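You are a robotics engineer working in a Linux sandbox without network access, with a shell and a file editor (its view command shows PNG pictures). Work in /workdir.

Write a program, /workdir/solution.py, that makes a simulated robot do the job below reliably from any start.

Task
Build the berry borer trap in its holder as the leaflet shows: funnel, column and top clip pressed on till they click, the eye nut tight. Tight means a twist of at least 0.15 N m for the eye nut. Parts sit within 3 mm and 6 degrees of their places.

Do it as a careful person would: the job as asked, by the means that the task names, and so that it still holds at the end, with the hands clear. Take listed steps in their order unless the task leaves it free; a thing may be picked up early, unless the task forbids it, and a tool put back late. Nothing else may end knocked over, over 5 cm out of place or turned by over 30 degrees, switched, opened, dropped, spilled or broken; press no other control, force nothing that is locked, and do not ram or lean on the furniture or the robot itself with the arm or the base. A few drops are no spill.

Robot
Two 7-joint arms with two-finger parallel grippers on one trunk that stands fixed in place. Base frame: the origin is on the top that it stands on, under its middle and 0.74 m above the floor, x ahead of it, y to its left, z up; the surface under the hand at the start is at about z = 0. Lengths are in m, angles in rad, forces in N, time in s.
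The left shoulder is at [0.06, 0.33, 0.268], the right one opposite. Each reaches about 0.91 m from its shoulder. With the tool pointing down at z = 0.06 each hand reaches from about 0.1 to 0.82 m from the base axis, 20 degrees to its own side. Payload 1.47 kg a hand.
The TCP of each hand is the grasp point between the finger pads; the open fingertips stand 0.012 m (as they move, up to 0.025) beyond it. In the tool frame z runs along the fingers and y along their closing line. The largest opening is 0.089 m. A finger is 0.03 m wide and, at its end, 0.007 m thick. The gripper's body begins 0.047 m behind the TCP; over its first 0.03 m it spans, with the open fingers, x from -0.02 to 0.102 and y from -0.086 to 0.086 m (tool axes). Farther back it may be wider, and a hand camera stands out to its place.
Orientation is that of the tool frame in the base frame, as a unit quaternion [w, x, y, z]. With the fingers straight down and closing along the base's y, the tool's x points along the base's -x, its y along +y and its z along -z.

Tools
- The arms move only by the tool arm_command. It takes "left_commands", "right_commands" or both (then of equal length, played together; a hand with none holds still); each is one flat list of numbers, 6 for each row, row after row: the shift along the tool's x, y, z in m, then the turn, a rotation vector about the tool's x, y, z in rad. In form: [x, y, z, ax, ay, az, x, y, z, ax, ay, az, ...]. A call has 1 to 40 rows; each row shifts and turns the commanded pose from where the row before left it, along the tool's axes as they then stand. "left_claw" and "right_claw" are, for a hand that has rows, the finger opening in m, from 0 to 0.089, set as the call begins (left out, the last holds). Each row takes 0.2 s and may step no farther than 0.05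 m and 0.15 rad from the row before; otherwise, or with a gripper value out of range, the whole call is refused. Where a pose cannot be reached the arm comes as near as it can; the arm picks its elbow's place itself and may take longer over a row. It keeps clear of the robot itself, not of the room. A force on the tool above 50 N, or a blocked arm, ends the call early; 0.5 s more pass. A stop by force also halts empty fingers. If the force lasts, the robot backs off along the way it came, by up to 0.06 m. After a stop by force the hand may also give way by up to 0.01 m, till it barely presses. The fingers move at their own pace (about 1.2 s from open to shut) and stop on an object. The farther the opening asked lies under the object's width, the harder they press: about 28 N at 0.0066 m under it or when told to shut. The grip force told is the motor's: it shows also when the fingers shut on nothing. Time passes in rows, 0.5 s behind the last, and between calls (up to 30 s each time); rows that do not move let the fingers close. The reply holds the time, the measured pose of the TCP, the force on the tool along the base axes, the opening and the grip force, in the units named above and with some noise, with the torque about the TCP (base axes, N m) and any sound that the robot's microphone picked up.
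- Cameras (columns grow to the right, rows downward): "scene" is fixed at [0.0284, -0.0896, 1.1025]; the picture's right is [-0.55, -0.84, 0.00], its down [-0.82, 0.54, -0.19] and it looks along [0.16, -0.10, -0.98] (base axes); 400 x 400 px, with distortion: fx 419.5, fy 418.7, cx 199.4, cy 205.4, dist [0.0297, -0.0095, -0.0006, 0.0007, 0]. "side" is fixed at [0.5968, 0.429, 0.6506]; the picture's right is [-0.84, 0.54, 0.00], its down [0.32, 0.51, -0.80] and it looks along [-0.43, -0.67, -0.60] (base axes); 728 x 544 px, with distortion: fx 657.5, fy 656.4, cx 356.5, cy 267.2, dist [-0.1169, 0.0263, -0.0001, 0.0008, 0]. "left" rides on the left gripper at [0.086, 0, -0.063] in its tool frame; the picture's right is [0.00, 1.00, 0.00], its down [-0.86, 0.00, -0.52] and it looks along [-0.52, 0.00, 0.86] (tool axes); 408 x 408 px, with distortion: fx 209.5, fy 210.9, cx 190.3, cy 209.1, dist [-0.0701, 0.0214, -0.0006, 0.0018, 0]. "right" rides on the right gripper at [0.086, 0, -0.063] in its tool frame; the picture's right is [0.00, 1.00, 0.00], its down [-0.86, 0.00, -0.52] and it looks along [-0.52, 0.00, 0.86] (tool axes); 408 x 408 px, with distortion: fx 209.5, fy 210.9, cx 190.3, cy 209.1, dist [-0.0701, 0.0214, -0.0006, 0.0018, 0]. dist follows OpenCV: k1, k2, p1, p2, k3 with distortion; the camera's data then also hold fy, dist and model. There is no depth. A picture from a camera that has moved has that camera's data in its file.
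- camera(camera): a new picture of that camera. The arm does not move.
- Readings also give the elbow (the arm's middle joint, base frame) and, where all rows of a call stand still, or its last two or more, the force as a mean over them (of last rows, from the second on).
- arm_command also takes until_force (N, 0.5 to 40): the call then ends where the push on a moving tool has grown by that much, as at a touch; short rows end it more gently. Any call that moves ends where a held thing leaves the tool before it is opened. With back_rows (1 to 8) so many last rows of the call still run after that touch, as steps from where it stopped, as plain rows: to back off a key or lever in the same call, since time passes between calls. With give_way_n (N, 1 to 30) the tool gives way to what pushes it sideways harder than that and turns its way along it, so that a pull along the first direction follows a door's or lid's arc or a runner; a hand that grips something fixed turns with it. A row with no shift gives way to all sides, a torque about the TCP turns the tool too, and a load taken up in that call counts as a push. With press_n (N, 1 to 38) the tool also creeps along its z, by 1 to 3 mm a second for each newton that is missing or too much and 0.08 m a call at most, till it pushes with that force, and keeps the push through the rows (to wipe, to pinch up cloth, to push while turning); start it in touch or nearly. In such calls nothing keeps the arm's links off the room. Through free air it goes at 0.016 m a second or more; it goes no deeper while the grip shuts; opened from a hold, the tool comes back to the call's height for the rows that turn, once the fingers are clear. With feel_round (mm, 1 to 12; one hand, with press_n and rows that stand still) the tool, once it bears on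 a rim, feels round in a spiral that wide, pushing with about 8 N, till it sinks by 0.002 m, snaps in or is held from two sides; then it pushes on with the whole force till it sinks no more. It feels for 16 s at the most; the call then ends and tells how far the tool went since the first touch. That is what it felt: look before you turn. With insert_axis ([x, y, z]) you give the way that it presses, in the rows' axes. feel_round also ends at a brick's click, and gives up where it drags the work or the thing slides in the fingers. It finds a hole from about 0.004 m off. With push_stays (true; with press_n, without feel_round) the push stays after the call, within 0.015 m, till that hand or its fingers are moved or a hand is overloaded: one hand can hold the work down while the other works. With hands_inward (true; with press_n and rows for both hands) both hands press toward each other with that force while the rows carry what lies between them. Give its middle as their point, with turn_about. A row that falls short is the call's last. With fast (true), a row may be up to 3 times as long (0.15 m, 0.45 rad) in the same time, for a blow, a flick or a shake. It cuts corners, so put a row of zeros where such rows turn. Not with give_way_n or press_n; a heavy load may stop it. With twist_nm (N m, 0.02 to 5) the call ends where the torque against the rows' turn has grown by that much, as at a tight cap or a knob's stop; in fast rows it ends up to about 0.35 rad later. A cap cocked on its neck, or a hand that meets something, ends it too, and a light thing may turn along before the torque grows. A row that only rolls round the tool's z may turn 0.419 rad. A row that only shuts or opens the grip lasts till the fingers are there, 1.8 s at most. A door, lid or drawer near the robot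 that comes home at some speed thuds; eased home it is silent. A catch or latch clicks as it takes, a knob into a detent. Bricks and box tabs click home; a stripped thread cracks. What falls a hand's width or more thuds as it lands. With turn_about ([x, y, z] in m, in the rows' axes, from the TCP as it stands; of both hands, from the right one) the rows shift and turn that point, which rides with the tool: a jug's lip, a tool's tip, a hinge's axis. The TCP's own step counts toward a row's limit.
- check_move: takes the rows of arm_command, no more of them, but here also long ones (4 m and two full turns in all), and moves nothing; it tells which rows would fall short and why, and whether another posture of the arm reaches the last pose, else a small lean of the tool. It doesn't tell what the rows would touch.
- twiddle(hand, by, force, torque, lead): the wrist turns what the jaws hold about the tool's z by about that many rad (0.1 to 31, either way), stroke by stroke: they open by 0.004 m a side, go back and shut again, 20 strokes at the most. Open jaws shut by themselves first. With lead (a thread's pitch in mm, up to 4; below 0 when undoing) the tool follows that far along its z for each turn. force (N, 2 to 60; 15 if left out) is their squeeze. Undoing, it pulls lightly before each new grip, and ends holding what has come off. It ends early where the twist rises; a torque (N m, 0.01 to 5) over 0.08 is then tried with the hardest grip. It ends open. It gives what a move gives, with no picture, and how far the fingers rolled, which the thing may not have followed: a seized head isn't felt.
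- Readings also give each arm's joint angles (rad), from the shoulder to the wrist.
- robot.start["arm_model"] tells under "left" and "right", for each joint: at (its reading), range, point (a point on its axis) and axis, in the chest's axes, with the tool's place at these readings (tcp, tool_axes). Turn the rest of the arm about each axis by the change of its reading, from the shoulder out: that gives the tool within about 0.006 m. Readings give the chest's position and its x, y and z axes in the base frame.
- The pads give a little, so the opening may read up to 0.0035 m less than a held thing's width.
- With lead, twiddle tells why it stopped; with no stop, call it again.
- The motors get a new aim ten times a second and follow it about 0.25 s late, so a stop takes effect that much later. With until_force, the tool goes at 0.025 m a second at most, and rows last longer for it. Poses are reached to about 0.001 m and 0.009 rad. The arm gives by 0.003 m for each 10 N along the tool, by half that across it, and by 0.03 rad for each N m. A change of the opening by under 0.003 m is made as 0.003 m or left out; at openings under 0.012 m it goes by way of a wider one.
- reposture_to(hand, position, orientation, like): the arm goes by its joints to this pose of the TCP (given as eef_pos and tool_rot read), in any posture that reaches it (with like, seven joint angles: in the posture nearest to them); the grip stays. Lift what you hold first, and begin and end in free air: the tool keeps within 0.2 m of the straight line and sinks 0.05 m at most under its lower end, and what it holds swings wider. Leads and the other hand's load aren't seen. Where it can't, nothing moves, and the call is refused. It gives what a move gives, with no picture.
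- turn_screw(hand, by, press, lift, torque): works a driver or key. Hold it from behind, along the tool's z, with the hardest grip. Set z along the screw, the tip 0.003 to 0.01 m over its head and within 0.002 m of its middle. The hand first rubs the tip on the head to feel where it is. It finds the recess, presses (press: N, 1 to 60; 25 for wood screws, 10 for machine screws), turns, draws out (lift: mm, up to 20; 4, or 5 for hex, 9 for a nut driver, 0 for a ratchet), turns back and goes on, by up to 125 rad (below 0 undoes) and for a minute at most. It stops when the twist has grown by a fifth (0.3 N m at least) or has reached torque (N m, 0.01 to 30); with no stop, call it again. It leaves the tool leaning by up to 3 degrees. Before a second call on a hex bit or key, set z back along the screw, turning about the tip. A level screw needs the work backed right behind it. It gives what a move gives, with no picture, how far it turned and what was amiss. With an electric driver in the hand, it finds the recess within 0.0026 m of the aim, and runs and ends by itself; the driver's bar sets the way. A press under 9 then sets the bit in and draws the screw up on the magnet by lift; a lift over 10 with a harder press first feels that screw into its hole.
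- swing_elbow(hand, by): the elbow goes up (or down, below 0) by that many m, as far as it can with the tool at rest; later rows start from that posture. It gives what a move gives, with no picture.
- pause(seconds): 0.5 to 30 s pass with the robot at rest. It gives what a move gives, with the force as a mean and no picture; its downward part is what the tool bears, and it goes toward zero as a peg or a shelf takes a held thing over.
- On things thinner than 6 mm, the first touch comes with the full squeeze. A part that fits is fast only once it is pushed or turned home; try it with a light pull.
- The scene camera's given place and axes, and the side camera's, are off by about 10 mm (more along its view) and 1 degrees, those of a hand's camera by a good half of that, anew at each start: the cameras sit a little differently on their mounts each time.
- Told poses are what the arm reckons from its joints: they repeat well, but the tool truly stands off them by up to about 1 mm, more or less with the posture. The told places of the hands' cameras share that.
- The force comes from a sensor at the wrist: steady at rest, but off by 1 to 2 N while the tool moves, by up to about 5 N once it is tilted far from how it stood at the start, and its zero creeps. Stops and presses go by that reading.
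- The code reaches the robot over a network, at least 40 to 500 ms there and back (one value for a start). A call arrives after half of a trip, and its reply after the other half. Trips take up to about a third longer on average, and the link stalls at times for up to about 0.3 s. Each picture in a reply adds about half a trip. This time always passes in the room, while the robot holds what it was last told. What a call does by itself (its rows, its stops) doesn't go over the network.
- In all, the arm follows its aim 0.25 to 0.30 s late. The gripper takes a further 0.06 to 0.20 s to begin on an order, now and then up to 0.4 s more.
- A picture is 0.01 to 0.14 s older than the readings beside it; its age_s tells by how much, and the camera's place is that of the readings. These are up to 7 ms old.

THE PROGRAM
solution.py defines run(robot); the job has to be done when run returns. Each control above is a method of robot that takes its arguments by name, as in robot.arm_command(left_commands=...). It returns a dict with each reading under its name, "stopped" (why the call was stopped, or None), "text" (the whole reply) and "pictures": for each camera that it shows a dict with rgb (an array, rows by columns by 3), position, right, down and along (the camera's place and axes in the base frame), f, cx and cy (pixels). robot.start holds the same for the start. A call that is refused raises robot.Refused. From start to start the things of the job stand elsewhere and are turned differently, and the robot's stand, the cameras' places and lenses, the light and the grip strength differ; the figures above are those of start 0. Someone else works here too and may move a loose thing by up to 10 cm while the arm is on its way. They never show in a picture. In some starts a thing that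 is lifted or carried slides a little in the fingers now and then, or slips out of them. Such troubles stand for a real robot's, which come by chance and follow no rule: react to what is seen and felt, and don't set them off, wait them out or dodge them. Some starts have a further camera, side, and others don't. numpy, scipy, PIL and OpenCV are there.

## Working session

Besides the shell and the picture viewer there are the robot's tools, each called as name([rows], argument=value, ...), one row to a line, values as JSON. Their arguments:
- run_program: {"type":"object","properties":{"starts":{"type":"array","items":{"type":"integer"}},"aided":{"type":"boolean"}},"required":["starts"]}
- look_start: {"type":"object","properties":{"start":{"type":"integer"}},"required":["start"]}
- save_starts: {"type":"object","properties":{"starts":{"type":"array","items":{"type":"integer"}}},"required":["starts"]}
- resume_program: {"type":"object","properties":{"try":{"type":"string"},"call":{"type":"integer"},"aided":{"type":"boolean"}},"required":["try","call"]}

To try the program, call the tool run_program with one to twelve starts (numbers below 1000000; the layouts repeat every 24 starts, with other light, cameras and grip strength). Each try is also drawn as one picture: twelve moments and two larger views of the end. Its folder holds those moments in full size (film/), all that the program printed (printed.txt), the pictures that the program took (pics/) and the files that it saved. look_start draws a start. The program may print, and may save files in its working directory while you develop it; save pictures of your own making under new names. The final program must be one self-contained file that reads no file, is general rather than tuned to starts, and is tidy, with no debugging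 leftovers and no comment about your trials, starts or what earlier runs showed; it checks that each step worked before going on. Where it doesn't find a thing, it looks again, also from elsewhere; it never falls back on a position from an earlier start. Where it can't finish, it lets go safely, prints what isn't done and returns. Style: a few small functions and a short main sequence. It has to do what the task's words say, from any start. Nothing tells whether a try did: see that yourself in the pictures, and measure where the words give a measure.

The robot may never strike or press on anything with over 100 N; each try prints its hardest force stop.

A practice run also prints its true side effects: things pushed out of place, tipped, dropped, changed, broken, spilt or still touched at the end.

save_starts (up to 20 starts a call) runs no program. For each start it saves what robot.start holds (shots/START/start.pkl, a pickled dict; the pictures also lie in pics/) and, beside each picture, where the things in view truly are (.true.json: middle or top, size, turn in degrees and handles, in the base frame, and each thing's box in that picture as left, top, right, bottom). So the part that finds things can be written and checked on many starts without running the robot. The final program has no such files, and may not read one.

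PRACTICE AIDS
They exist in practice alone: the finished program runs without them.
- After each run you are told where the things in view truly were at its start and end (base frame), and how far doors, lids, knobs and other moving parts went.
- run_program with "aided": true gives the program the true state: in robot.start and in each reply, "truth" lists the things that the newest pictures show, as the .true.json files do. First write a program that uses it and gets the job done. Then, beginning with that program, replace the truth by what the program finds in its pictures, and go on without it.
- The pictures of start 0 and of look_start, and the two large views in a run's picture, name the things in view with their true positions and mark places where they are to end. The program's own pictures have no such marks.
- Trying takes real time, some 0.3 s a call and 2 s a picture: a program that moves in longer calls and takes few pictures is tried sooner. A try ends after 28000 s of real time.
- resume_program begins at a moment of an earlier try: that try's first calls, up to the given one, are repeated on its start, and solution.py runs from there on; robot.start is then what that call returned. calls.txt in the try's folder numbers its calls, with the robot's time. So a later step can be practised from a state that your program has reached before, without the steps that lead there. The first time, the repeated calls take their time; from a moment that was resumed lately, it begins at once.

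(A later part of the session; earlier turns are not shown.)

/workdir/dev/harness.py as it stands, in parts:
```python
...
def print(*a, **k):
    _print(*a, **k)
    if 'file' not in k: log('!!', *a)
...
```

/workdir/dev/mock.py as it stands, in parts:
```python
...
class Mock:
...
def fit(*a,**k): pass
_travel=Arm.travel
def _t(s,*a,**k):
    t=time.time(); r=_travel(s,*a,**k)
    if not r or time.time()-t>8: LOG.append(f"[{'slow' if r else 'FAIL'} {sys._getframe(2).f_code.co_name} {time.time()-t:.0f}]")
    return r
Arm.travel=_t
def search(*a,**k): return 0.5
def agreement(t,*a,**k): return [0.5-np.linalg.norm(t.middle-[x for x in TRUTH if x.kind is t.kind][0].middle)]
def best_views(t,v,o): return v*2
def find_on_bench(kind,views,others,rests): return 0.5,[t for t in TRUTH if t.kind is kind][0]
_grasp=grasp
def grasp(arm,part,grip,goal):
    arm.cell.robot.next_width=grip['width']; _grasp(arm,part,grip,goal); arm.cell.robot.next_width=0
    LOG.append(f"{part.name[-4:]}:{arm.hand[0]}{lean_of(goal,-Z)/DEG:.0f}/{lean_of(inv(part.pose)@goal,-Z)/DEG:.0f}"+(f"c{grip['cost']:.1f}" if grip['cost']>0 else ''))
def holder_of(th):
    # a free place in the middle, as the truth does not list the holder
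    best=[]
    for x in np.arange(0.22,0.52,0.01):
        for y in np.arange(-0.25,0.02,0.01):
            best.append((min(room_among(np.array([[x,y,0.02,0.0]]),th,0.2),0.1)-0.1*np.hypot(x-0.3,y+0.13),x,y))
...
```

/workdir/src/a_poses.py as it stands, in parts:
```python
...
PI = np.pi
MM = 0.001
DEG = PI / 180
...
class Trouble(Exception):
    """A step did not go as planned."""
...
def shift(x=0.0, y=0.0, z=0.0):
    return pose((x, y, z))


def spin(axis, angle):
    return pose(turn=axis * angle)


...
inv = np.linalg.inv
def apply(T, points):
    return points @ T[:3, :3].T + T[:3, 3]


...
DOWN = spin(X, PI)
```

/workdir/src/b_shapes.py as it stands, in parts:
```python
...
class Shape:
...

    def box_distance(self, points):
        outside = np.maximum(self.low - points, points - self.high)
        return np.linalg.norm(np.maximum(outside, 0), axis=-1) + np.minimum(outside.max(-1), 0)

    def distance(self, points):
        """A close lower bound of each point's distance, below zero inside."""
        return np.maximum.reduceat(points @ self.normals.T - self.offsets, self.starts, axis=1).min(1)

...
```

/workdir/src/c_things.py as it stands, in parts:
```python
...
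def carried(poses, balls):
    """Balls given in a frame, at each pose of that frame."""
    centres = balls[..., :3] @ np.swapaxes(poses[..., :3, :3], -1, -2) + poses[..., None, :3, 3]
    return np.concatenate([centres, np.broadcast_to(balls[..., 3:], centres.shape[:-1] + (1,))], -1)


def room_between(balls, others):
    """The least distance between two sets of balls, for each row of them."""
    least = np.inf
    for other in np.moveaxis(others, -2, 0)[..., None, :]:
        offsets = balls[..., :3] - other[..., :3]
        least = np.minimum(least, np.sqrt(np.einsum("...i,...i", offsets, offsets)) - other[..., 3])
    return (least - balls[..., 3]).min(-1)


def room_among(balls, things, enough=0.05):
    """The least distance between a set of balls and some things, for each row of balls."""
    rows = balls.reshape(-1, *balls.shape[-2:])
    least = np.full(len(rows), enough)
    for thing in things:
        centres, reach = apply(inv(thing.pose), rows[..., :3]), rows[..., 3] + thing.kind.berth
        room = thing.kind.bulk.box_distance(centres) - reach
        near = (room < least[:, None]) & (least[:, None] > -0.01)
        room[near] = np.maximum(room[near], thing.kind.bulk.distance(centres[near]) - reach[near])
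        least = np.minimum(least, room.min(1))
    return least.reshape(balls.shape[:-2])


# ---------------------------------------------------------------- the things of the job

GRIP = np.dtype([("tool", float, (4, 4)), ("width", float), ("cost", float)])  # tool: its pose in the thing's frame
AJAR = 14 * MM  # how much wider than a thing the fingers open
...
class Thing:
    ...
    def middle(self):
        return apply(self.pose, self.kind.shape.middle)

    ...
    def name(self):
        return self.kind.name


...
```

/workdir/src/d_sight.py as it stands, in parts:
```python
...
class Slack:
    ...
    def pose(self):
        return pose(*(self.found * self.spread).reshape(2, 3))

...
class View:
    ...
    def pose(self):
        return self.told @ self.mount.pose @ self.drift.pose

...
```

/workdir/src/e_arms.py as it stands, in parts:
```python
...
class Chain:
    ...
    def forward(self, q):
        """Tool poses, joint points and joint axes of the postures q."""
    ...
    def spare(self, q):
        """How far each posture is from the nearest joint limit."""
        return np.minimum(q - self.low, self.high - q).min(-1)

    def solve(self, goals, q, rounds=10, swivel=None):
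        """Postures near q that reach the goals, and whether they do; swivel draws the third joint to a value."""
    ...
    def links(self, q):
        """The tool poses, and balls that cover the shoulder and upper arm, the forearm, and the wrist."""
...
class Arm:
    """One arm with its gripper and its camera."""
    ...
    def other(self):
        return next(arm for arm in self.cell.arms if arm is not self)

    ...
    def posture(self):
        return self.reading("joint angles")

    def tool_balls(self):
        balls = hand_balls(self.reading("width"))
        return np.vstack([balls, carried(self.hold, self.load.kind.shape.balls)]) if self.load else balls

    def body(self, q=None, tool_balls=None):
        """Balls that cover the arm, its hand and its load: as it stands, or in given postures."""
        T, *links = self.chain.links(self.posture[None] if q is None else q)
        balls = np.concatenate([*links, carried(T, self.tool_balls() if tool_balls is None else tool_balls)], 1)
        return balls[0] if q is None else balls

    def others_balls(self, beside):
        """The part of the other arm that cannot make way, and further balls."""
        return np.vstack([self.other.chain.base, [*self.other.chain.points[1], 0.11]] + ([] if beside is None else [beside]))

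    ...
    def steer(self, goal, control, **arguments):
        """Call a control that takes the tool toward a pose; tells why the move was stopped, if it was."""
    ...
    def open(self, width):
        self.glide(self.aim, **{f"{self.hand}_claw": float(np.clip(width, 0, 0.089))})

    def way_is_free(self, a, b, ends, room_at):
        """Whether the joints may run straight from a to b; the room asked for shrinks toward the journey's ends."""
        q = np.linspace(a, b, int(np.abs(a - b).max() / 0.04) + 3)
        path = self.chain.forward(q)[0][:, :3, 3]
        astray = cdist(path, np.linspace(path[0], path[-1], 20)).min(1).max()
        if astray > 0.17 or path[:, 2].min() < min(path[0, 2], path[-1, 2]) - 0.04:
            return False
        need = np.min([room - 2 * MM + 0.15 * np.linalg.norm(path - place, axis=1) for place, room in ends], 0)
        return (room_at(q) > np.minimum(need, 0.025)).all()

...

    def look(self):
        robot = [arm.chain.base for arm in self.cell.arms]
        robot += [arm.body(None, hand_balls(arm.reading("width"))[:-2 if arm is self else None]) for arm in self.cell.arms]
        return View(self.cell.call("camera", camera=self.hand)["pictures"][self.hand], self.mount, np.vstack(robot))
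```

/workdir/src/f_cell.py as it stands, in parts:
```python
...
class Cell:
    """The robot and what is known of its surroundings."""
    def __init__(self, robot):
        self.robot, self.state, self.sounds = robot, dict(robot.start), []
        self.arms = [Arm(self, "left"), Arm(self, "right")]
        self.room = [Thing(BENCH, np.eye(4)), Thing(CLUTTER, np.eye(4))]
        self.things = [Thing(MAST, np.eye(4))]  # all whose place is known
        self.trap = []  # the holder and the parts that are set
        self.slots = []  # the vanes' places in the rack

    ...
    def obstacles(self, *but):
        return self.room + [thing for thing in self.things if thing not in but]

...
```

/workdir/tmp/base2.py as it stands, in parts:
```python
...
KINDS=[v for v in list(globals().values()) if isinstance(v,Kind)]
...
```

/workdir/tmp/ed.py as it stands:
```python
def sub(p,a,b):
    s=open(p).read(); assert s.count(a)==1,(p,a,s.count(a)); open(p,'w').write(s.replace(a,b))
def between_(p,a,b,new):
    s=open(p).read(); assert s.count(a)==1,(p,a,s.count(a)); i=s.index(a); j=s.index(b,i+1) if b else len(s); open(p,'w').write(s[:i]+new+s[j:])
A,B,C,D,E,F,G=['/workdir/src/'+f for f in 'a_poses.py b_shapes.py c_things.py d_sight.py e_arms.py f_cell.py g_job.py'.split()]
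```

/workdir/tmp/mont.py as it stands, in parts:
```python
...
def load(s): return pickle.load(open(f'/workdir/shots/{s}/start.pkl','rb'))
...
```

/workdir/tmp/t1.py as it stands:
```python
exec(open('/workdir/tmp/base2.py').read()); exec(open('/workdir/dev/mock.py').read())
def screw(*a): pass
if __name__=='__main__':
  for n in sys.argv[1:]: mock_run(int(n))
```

```bash
cd /workdir; pkill -f tmp/t1.py; mkdir -p /tmp/fails; rm -f /tmp/fails/*; python3 - <<'EOF'
exec(open('tmp/ed.py').read())
between_('dev/mock.py','_travel=Arm.travel','def search(','''_travel=Arm.travel
def snapshot(cell):
    every=list({id(t):t for t in cell.things+cell.room+cell.trap}.values()); ix=lambda ts:[every.index(t) for t in ts]
    return dict(every=[(t.name,t.pose.copy()) for t in every],things=ix(cell.things),room=ix(cell.room),trap=ix(cell.trap),slots=cell.slots,state={k:v for k,v in cell.state.items() if k!='pictures'},
                arms=[dict(load=every.index(a.load) if a.load else None,hold=a.hold,aim=a.aim) for a in cell.arms])
def _t(s,goal,way=(),**k):
    t=time.time(); sn=snapshot(s.cell); r=_travel(s,goal,way,**k)
    if not r or time.time()-t>8:
        LOG.append(f"[{'slow' if r else 'FAIL'} {sys._getframe(2).f_code.co_name} {time.time()-t:.0f}]")
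        pickle.dump(dict(sn,hand=s.hand,goal=goal,way=way,n=s.cell.robot.n,who=sys._getframe(2).f_code.co_name),open(f'/tmp/fails/{s.cell.robot.n:02d}_{len(LOG):02d}.pkl','wb'))
    return r
Arm.travel=_t
def load_fail(f):
    s=pickle.load(open(f,'rb')); K={v.name:v for v in KINDS}; m=Mock(s['n']); m.start=s['state']
    for h in m.ch: m.q[h]=np.array(s['state'][h+'_joint angles']); m.w[h]=s['state'][h+'_width']; m.cmd[h]=m.T(h)
    cell=Cell(m); every=[Thing(K[n],T.copy()) for n,T in s['every']]; cell.things,cell.room,cell.trap=([every[i] for i in s[k]] for k in('things','room','trap'))
    for a,x in zip(cell.arms,s['arms']): a.load,a.hold,a.aim=None if x['load'] is None else every[x['load']],x['hold'],x['aim']
    return s,cell,cell.arms[s['hand']=='right']
''')
EOF
export OMP_NUM_THREADS=1 OPENBLAS_NUM_THREADS=1; (python3 tmp/t1.py 52 7 6 > /tmp/m1.txt 2>&1 &); python3 tmp/t1.py 13 8 9 > /tmp/m2.txt 2>&1; sleep 20; ls /tmp/fails | wc -l
cat > tmp/t4.py <<'E'
exec(open('/workdir/tmp/base2.py').read()); exec(open('/workdir/dev/mock.py').read())
np.set_printoptions(precision=2)
def parts_room(arm,q):
    T,upper,fore,wrist=arm.chain.links(q[None]); hand=np.concatenate([wrist,carried(T,arm.tool_balls())],1); moving=np.concatenate([upper[:,2:],fore,hand],1)
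    r={t.name[:6]:room_among(moving,[t])[0] for t in arm.cell.obstacles(arm.load)}
    r.update(other=room_between(moving,arm.others_balls(arm.other.body()))[0],base=room_between(hand,arm.chain.base)[0],upper=room_between(hand,upper)[0],fore=room_between(hand[:,3:],fore[:,:3])[0]+0.03)
    return ' '.join(f'{k}:{v*1000:.0f}' for k,v in sorted(r.items(),key=lambda x:x[1])[:2] if v<0.03)
if sys.argv[0].endswith('t4.py'):
  for f in sorted(glob.glob('/tmp/fails/*.pkl')):
    s,cell,arm=load_fail(f); print(f[-9:-4],s['who'][:7],s['hand'][0],arm.posture,'[',parts_room(arm,arm.posture),'] ->',s['goal'],'[',parts_room(arm,s['goal']),']')
E
python3 tmp/t4.py | sed 's/  */ /g' | awk 'NR%2==0' | head -50
```

```text
88
06_07 retire r [ 0.44 0.05 -0.02 2.6 -0.93 -0.62 2.74] [ column:26 other:26 ] -> [-1.13 -0.6 -0. 2.23 0. 1.51 1.57] [ ]
06_16 look_at l [-1.13 -0.6 -0. 2.23 -0. 1.51 0. ] [ ] -> [ 1.75 0.11 0. 1.88 -0.98 1.48 -1.12] [ other:22 ]
07_04 look_at r [-1.13 -0.6 -0. 2.23 0. 1.51 0. ] [ ] -> [ 1.46 -0.31 0. 2.67 -1. 0.97 -1. ] [ other:21 camera:29 ]
07_09 look_at r [ 0.49 -0.93 -0. 2.82 0.82 1.01 1.69] [ other:16 ] -> [ 2.21 -0.01 0. 2.88 1.87 -1.27 -1.69] [ ]
07_11 retire r [ 1.53 -0.9 0. 2.8 -0.83 1.04 -1.64] [ other:16 ] -> [-1.13 -0.6 -0. 2.23 0. 1.51 1.57] [ ]
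07_16 look_at r [-1.13 -0.6 -0. 2.23 0. 1.51 -1.57] [ ] -> [ 1.37 -0.69 0. 2.7 -0.88 0.86 -1.66] [ other:17 ]
08_03 look_at r [-0.46 0.12 -0. 2.78 1.01 1.33 1.95] [ bench:23 top cl:29 ] -> [ 1.53 -0.34 0. 2.78 -0.8 1.17 -0.71] [ other:16 camera:16 ]
08_06 retire l [ 1.17 -0.03 -0.01 2.5 -0.89 0.3 1.29] [ ] -> [-2.18 -0.6 0. 2.23 -0. 1.51 -0. ] [ wall:20 ]
08_09 retire l [ 1.17 -0.03 -0.01 2.5 -0.89 0.3 1.29] [ other:-99 ] -> [-2.18 -0.6 0. 2.23 -0. 1.51 -0. ] [ wall:20 ]
08_11 retire l [ 1.17 -0.03 -0.01 2.5 -0.89 0.3 1.29] [ other:-99 ] -> [-1.27 -0.78 -0.58 2.21 -0.4 1.63 -2.68] [ wall:20 ]
08_13 present r [ 1.42 -0.04 -0. 2.3 0. 0.88 -0.46] [ other:-99 camera:-2 ] -> [ 0.75 -0.58 0. 2.69 -0. 1.03 -0.13] [ other:-32 lift s:12 ]
08_15 retire l [ 1.17 -0.03 -0.01 2.5 -0.89 0.3 1.29] [ other:-99 ] -> [-1.27 -0.78 -0.58 2.21 -0.4 1.63 -2.68] [ wall:20 ]
08_17 retire l [ 1.17 -0.03 -0.01 2.5 -0.89 0.3 1.29] [ other:-99 ] -> [-2.18 -0.6 0. 2.23 -0. 1.51 1.57] [ wall:11 ]
08_19 retire l [ 1.17 -0.03 -0.01 2.5 -0.89 0.3 1.29] [ other:-99 ] -> [-1.27 -0.78 -0.58 2.21 -0.4 1.63 -2.68] [ wall:20 ]
08_21 retire l [ 1.17 -0.03 -0.01 2.5 -0.89 0.3 1.29] [ other:-99 ] -> [-1.27 -0.78 -0.58 2.21 -0.4 1.63 -2.68] [ wall:20 ]
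08_23 retire l [ 1.17 -0.03 -0.01 2.5 -0.89 0.3 1.29] [ other:-119 ] -> [-1.27 -0.78 -0.58 2.21 -0.4 1.63 0.46] [ wall:20 ]
08_32 retire l [ 1.13 0.1 -0. 1.75 0. 1.29 0.45] [ top cl:24 ] -> [-1.27 -0.78 -0.58 2.21 -0.4 1.63 -2.68] [ wall:20 ]
08_35 retire l [ 1.13 0.1 -0. 1.75 0. 1.29 0.45] [ top cl:24 ] -> [-2.18 -0.6 0. 2.23 -0. 1.51 1.57] [ wall:11 ]
08_39 look_at r [-0.63 0.28 -0.08 2.49 1.47 1.69 0.61] [ ] -> [ 2.28 -0.23 0. 2.85 -0.93 1.9 2.72] [ ]
08_41 retire l [ 1.14 -0.49 -0. 2.62 0.22 0.24 -0.26] [ wall:26 eye nu:28 ] -> [-2.18 -0.6 0. 2.23 -0. 1.51 -0. ] [ wall:20 ]
09_03 look_at l [ 0.5 0.66 0. 1.82 1.15 1.43 -1.08] [ ] -> [ 1.56 0.08 0. 2.33 -1.18 0.77 -1.07] [ camera:24 other:27 ]
13_05 look_at l [-1.13 -0.6 -0. 2.23 -0. 1.51 0. ] [ ] -> [ 2.12 -0.46 0. 2.91 -1.24 1.36 1.03] [ camera:2 ]
13_07 look_at l [-1.13 -0.6 -0. 2.23 -0. 1.51 0. ] [ ] -> [ 1.97 -0.8 0. 2.74 -0.81 1.31 -1.3 ] [ camera:17 ]
13_11 retire r [ 1.72 0.17 0. 2.14 -0.91 1.7 -2.41] [ camera:9 other:29 ] -> [-1.13 -0.6 -0. 2.23 0. 1.51 -0. ] [ ]
13_14 retire r [ 1.72 0.17 0. 2.14 -0.91 1.7 -2.41] [ other:3 camera:9 ] -> [-1.13 -0.6 -0. 2.23 0. 1.51 -1.57] [ ]
13_16 look_at r [ 1.72 0.17 0. 2.14 -0.91 1.7 -2.41] [ camera:9 other:18 ] -> [ 2.12 0.05 0. 2.79 1.8 -1.26 -1.72] [ camera:12 ]
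13_18 look_at r [ 1.72 0.17 0. 2.14 -0.91 1.7 -2.41] [ camera:9 other:18 ] -> [ 0.63 0.37 -0. 1.49 0.46 1.92 0.65] [ other:16 ]
13_20 look_at r [ 1.72 0.17 0. 2.14 -0.91 1.7 -2.41] [ other:6 camera:9 ] -> [ 0.25 0.22 -0. 2.07 0.92 1.71 2.43] [ ]
13_22 look_at r [ 1.72 0.17 0. 2.14 -0.91 1.7 -2.41] [ other:6 camera:9 ] -> [-0.11 0.22 -0. 2.47 1.11 1.78 -2.73] [ ]
13_26 look_at r [ 0.17 -1.01 -0. 2.75 0.79 1.33 1.58] [ ] -> [ 2.22 -0.08 0. 2.89 1.91 -1.3 -1.74] [ ]
52_02 retire l [ 1.06 0.38 -0. 1.86 0.13 0.75 2.55] [ ] -> [-2.18 -0.6 0. 2.23 -0. 1.51 0. ] [ wall:1 ]
52_04 set_par l [-2.18 -0.6 0. 2.23 -0. 1.51 1.57] [ wall:16 ] -> [ 1.61 0.07 -0. 2.26 -0. 0.81 -0.18] [ other:13 ]
52_09 retire l [ 1.1 0.46 -0. 1.5 -0. 1.18 -1.22] [ ] -> [-2.18 -0.6 0. 2.23 -0. 1.51 0. ] [ wall:25 ]
52_11 retire l [ 1.1 0.46 -0. 1.5 -0. 1.18 -1.22] [ ] -> [-1.27 -0.78 -0.58 2.21 -0.4 1.63 -2.68] [ wall:25 ]
52_13 set_par r [-0.6 0.18 -0. 2.5 0.86 1.49 2.1 ] [ funnel:23 ] -> [ 1.18 0.11 0. 2.33 -0.22 1.19 -0.29] [ other:-50 ]
52_15 retire l [ 1.1 0.46 -0. 1.5 -0. 1.18 -1.22] [ ] -> [-1.27 -0.78 -0.58 2.21 -0.4 1.63 -2.68] [ wall:25 ]
52_17 retire l [ 1.1 0.46 -0. 1.5 -0. 1.18 -1.22] [ ] -> [-2.18 -0.6 0. 2.23 -0. 1.51 1.57] [ wall:16 ]
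52_20 retire l [ 1.1 0.44 -0. 1.34 -0. 1.36 0.36] [ ] -> [-1.27 -0.78 -0.58 2.21 -0.4 1.63 -2.68] [ wall:25 ]
52_23 retire l [ 1.1 0.44 -0. 1.34 -0. 1.36 0.36] [ other:9 ] -> [-2.18 -0.6 0. 2.23 -0. 1.51 1.57] [ wall:16 ]
52_27 retire l [ 1.13 -0.11 0.04 2.45 -2.4 0.5 1.19] [ ] -> [-2.18 -0.6 0. 2.23 -0. 1.51 1.57] [ wall:16 ]
52_33 retire l [ 1.1 0.44 -0. 1.28 -0. 1.42 -1.22] [ top cl:24 ] -> [-1.27 -0.78 -0.58 2.21 -0.4 1.63 -2.68] [ wall:25 ]
52_35 retire l [ 0.58 0.01 -0. 2.21 1.39 1.18 -0.73] [ ] -> [-2.18 -0.6 0. 2.23 -0. 1.51 1.57] [ wall:16 ]
52_37 set_par r [ 0.43 -0.62 -0. 2.41 0. 1.35 2.75] [ top cl:27 ] -> [ 0.95 0.51 -0. 2.43 -1.15 -0.78 0.24] [ rain r:3 funnel:22 ]
52_40 retire l [ 1.47 0.28 0.04 2.48 0.89 -1.06 -0.32] [ rain r:26 top cl:30 ] -> [-2.18 -0.6 0. 2.23 -0. 1.51 1.57] [ wall:16 ]
```

```bash
cd /workdir; python3 - <<'EOF'
exec(open('tmp/ed.py').read())
between_(C,'def room_between(','# ---------------------------------------------------------------- the things','''def room_between(balls, others):
    """The least distance between two sets of balls, for each row of them."""
    if others.ndim == 2:
        distances = cdist(others[:, :3], balls[..., :3].reshape(-1, 3)) - others[:, 3:]
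        return (distances.min(0).reshape(balls.shape[:-1]) - balls[..., 3]).min(-1)
    offsets = balls[..., None, :3] - others[..., None, :, :3]
    return (np.sqrt(np.einsum("...i,...i", offsets, offsets)) - balls[..., 3:] - others[..., None, :, 3]).min((-1, -2))


def room_among(balls, things, enough=0.05):
    """The least distance between a set of balls and some things, for each row of balls."""
    rows = balls.reshape(-1, *balls.shape[-2:])
    least = np.full(len(rows), enough)
    for thing in things:
        bulk, reach = thing.kind.bulk, rows[..., 3] + thing.kind.berth
        room = cdist(apply(thing.pose, bulk.middle[None]), rows.reshape(-1, 4)[:, :3]).reshape(reach.shape) - bulk.radius - reach
        for distance in (bulk.box_distance, bulk.distance):
            near = (room < least[:, None]) & (least[:, None] > -0.01)
            if near.any():
                room[near] = np.maximum(room[near], distance(apply(inv(thing.pose), rows[near][:, :3])) - reach[near])
        least = np.minimum(least, room.min(1))
    return least.reshape(balls.shape[:-2])


''')
between_(B,'    def box_distance(','    def distance(','''    def box_distance(self, points):
        x, y, z = outside = np.abs(points - self.middle).T - (self.high - self.middle)[:, None]
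        return np.sqrt((np.maximum(outside, 0) ** 2).sum(0)) + np.minimum(np.maximum(x, np.maximum(y, z)), 0)

''')
between_(E,'    def way_is_free(','    def look(','''    def leg_is_free(self, a, b, ends, room_at):
        """Whether the joints may run straight from a to b; less room will do near the ends (x, y, z, -room)."""
        q = np.linspace(a, b, int(np.abs(a - b).max() / 0.04) + 3)
        path = self.chain.forward(q)[0][:, :3, 3]
        astray = cdist(path, np.linspace(path[0], path[-1], 20)).min(1).max()
        if astray > 0.17 or path[:, 2].min() < min(path[0, 2], path[-1, 2]) - 0.04:
            return False
        need = np.minimum((0.15 * cdist(path, ends[:, :3]) + ends[:, 3] - 2 * MM).min(1), 0.025)
        return (room_at(q) > need).all()

    def waypoints(self, ends, count):
        """Postures to travel by: the ends drawn back, up and inward, and others scattered about and between them."""
        inward = np.array([0.35, self.chain.points[0, 1] / 2, 0])
        moved = [pose(rise * Z + pull * (inward - T[:3, 3] * [1, 1, 0])) @ T @ shift(z=-back)
                 for T in self.chain.forward(ends)[0]
                 for back, rise, pull in ((0, 0.05, 0), (0, 0.14, 0), (0.07, 0, 0), (0.12, 0.1, 0), (0, 0.2, 0.4))]
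        q, good = self.chain.solve(np.array(moved), np.repeat(ends, 5, 0))
        a, b = self.cell.random.choice(q[:5], count), self.cell.random.choice(q[5:], count)
        share, spread = self.cell.random.uniform((-0.3, 0.1), (1.3, 0.55), (count, 2)).T[..., None]
        scattered = a + np.clip(share, 0, 1) * (b - a) + spread * self.cell.random.normal(size=(count, 7))
        return np.vstack([q[good], scattered[self.chain.spare(scattered) > 0.07]])

    def go_by_joints(self, q):
        T = self.chain.forward(q[None])[0][0]
        quaternion = np.roll(Rotation.from_matrix(T[:3, :3]).as_quat(), 1)
        stopped = self.steer(T, "reposture_to", hand=self.hand, position=T[:3, 3].tolist(),
                             orientation=quaternion.tolist(), like=q.tolist())
        if stopped:
            raise Trouble(f"the {self.hand} arm was stopped on its way ({stopped})")

    def travel(self, goals, costs, count):
        """Take a short free way over so many waypoints to one of some postures, the cheap first; tells which, or None."""
        balls, things, beside = self.tool_balls(), self.cell.obstacles(self.load), self.other.body()

        def room_at(q):
            return self.room(q, balls, things, beside)

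        nodes = np.vstack([self.posture, goals])
        ends = np.c_[self.chain.forward(nodes)[0][:, :3, 3], room_at(nodes)]
        costs = np.where(ends[1:, 3] > 0, 4 * costs, np.inf)
        ends, waypoints = ends[np.r_[True, ends[1:, 3] > 0]], self.waypoints(nodes, count)
        nodes = np.vstack([nodes, waypoints[room_at(waypoints) > 0.01]])
        lengths, here, free = cdist(*[nodes * [1.5, 1.5, 1, 1, 0.6, 0.6, 0.3]] * 2) + 0.5, 0, set()
        for _ in range(3 * count):
            distances, before = dijkstra(lengths, indices=here, return_predecessors=True)
            totals = distances[1:len(goals) + 1] + costs
            way = [totals.argmin() + 1]
            if way == [here] or np.isinf(totals.min()):
                break
            while way[0] != here:
                way.insert(0, before[way[0]])
            leg = next((leg for leg in zip(way, way[1:]) if leg not in free), None)
            if leg and self.leg_is_free(*nodes[list(leg)], ends, room_at):
                free.add(leg)
                continue
            if not leg:
                try:
                    self.go_by_joints(nodes[way[1]])
                    here = way[1]
                    continue
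                except self.cell.robot.Refused:
                    leg = here, way[1]
            lengths[leg] = lengths[leg[::-1]] = np.inf
            lengths[:, list(leg)] += 0.15  # so that a hard goal is given up for an easier one
        return here - 1 if 0 < here <= len(goals) else None

    def make_room(self, q, way, margin):
        """Have the other arm retire if it is within a margin of a way that begins in a posture."""
        wanted = self.body(self.chain.solve(way, np.tile(q, (len(way), 1)))[0]).reshape(-1, 4)
        if room_between(wanted, self.other.body()) < margin and not self.other.retire(wanted):
            self.retire()
            self.other.retire(wanted)

    def go_to_any(self, ways, costs=0.0, beside=None, tool_balls=None):
        """Go to the beginning of the most convenient of some ways; tells which, or None.

        The other arm makes room, unless the ways are to lead past given balls.
        """
        tool_balls, things = self.tool_balls() if tool_balls is None else tool_balls, self.cell.obstacles(self.load)
        for count, margin in ((50, 0.012), (400, 0.3)):
            q, totals = self.reach(ways, tool_balls, things, costs, beside, count)
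            if beside is None and np.isfinite(totals.min()):
                self.make_room(q[totals.argmin()], ways[totals.argmin()], margin)
                q, totals = self.reach(ways, tool_balls, things, totals * 0 + costs, self.other.body(), count)
            best = np.argsort(totals)[:np.isfinite(totals).sum()]
            best = best[~np.tril(cdist(q[best, :6], q[best, :6]) < 0.3, -1).any(1)][:12]
            reached = self.travel(q[best], totals[best], count // 2 + 20) if len(best) else None
            if reached is not None:
                return best[reached]
        return None

    def retire(self, wanted=np.zeros((0, 4))):
        """Go up and to the arm's own side, out of the other's way and of the room that it wants; tells whether it did."""
        choices = np.array(list(itertools.product(range(-15, 106, 20), (0.3, 0.2), (0.35, 0.5), range(4))))
        side, base = np.sign(self.chain.points[0, 1]), self.chain.points[0] * [1, 1, 0]
        goals = np.array([pose(base, side * swing * DEG * Z) @ shift(out, 0, high) @ DOWN @ spin(Z, roll * PI / 2)
                          for swing, out, high, roll in choices])
        costs = np.abs(choices[:, :3] - (55, 0.3, 0.35)) @ (0.01, 2, 2)
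        return self.go_to_any(goals[:, None], costs, np.vstack([self.other.body(), wanted])) is not None

''')
sub(E,"totals * 0 + costs","np.where(np.isfinite(totals), costs, np.inf)")
sub(E,"(x, y, z, -room)","(x, y, z, room)")
sub(F,"        self.arms = [Arm","        self.random = np.random.default_rng(0)\n        self.arms = [Arm")
EOF
sed -n 55,200p src/g_job.py | head -5 >/dev/null
```

```text
(no output)
```

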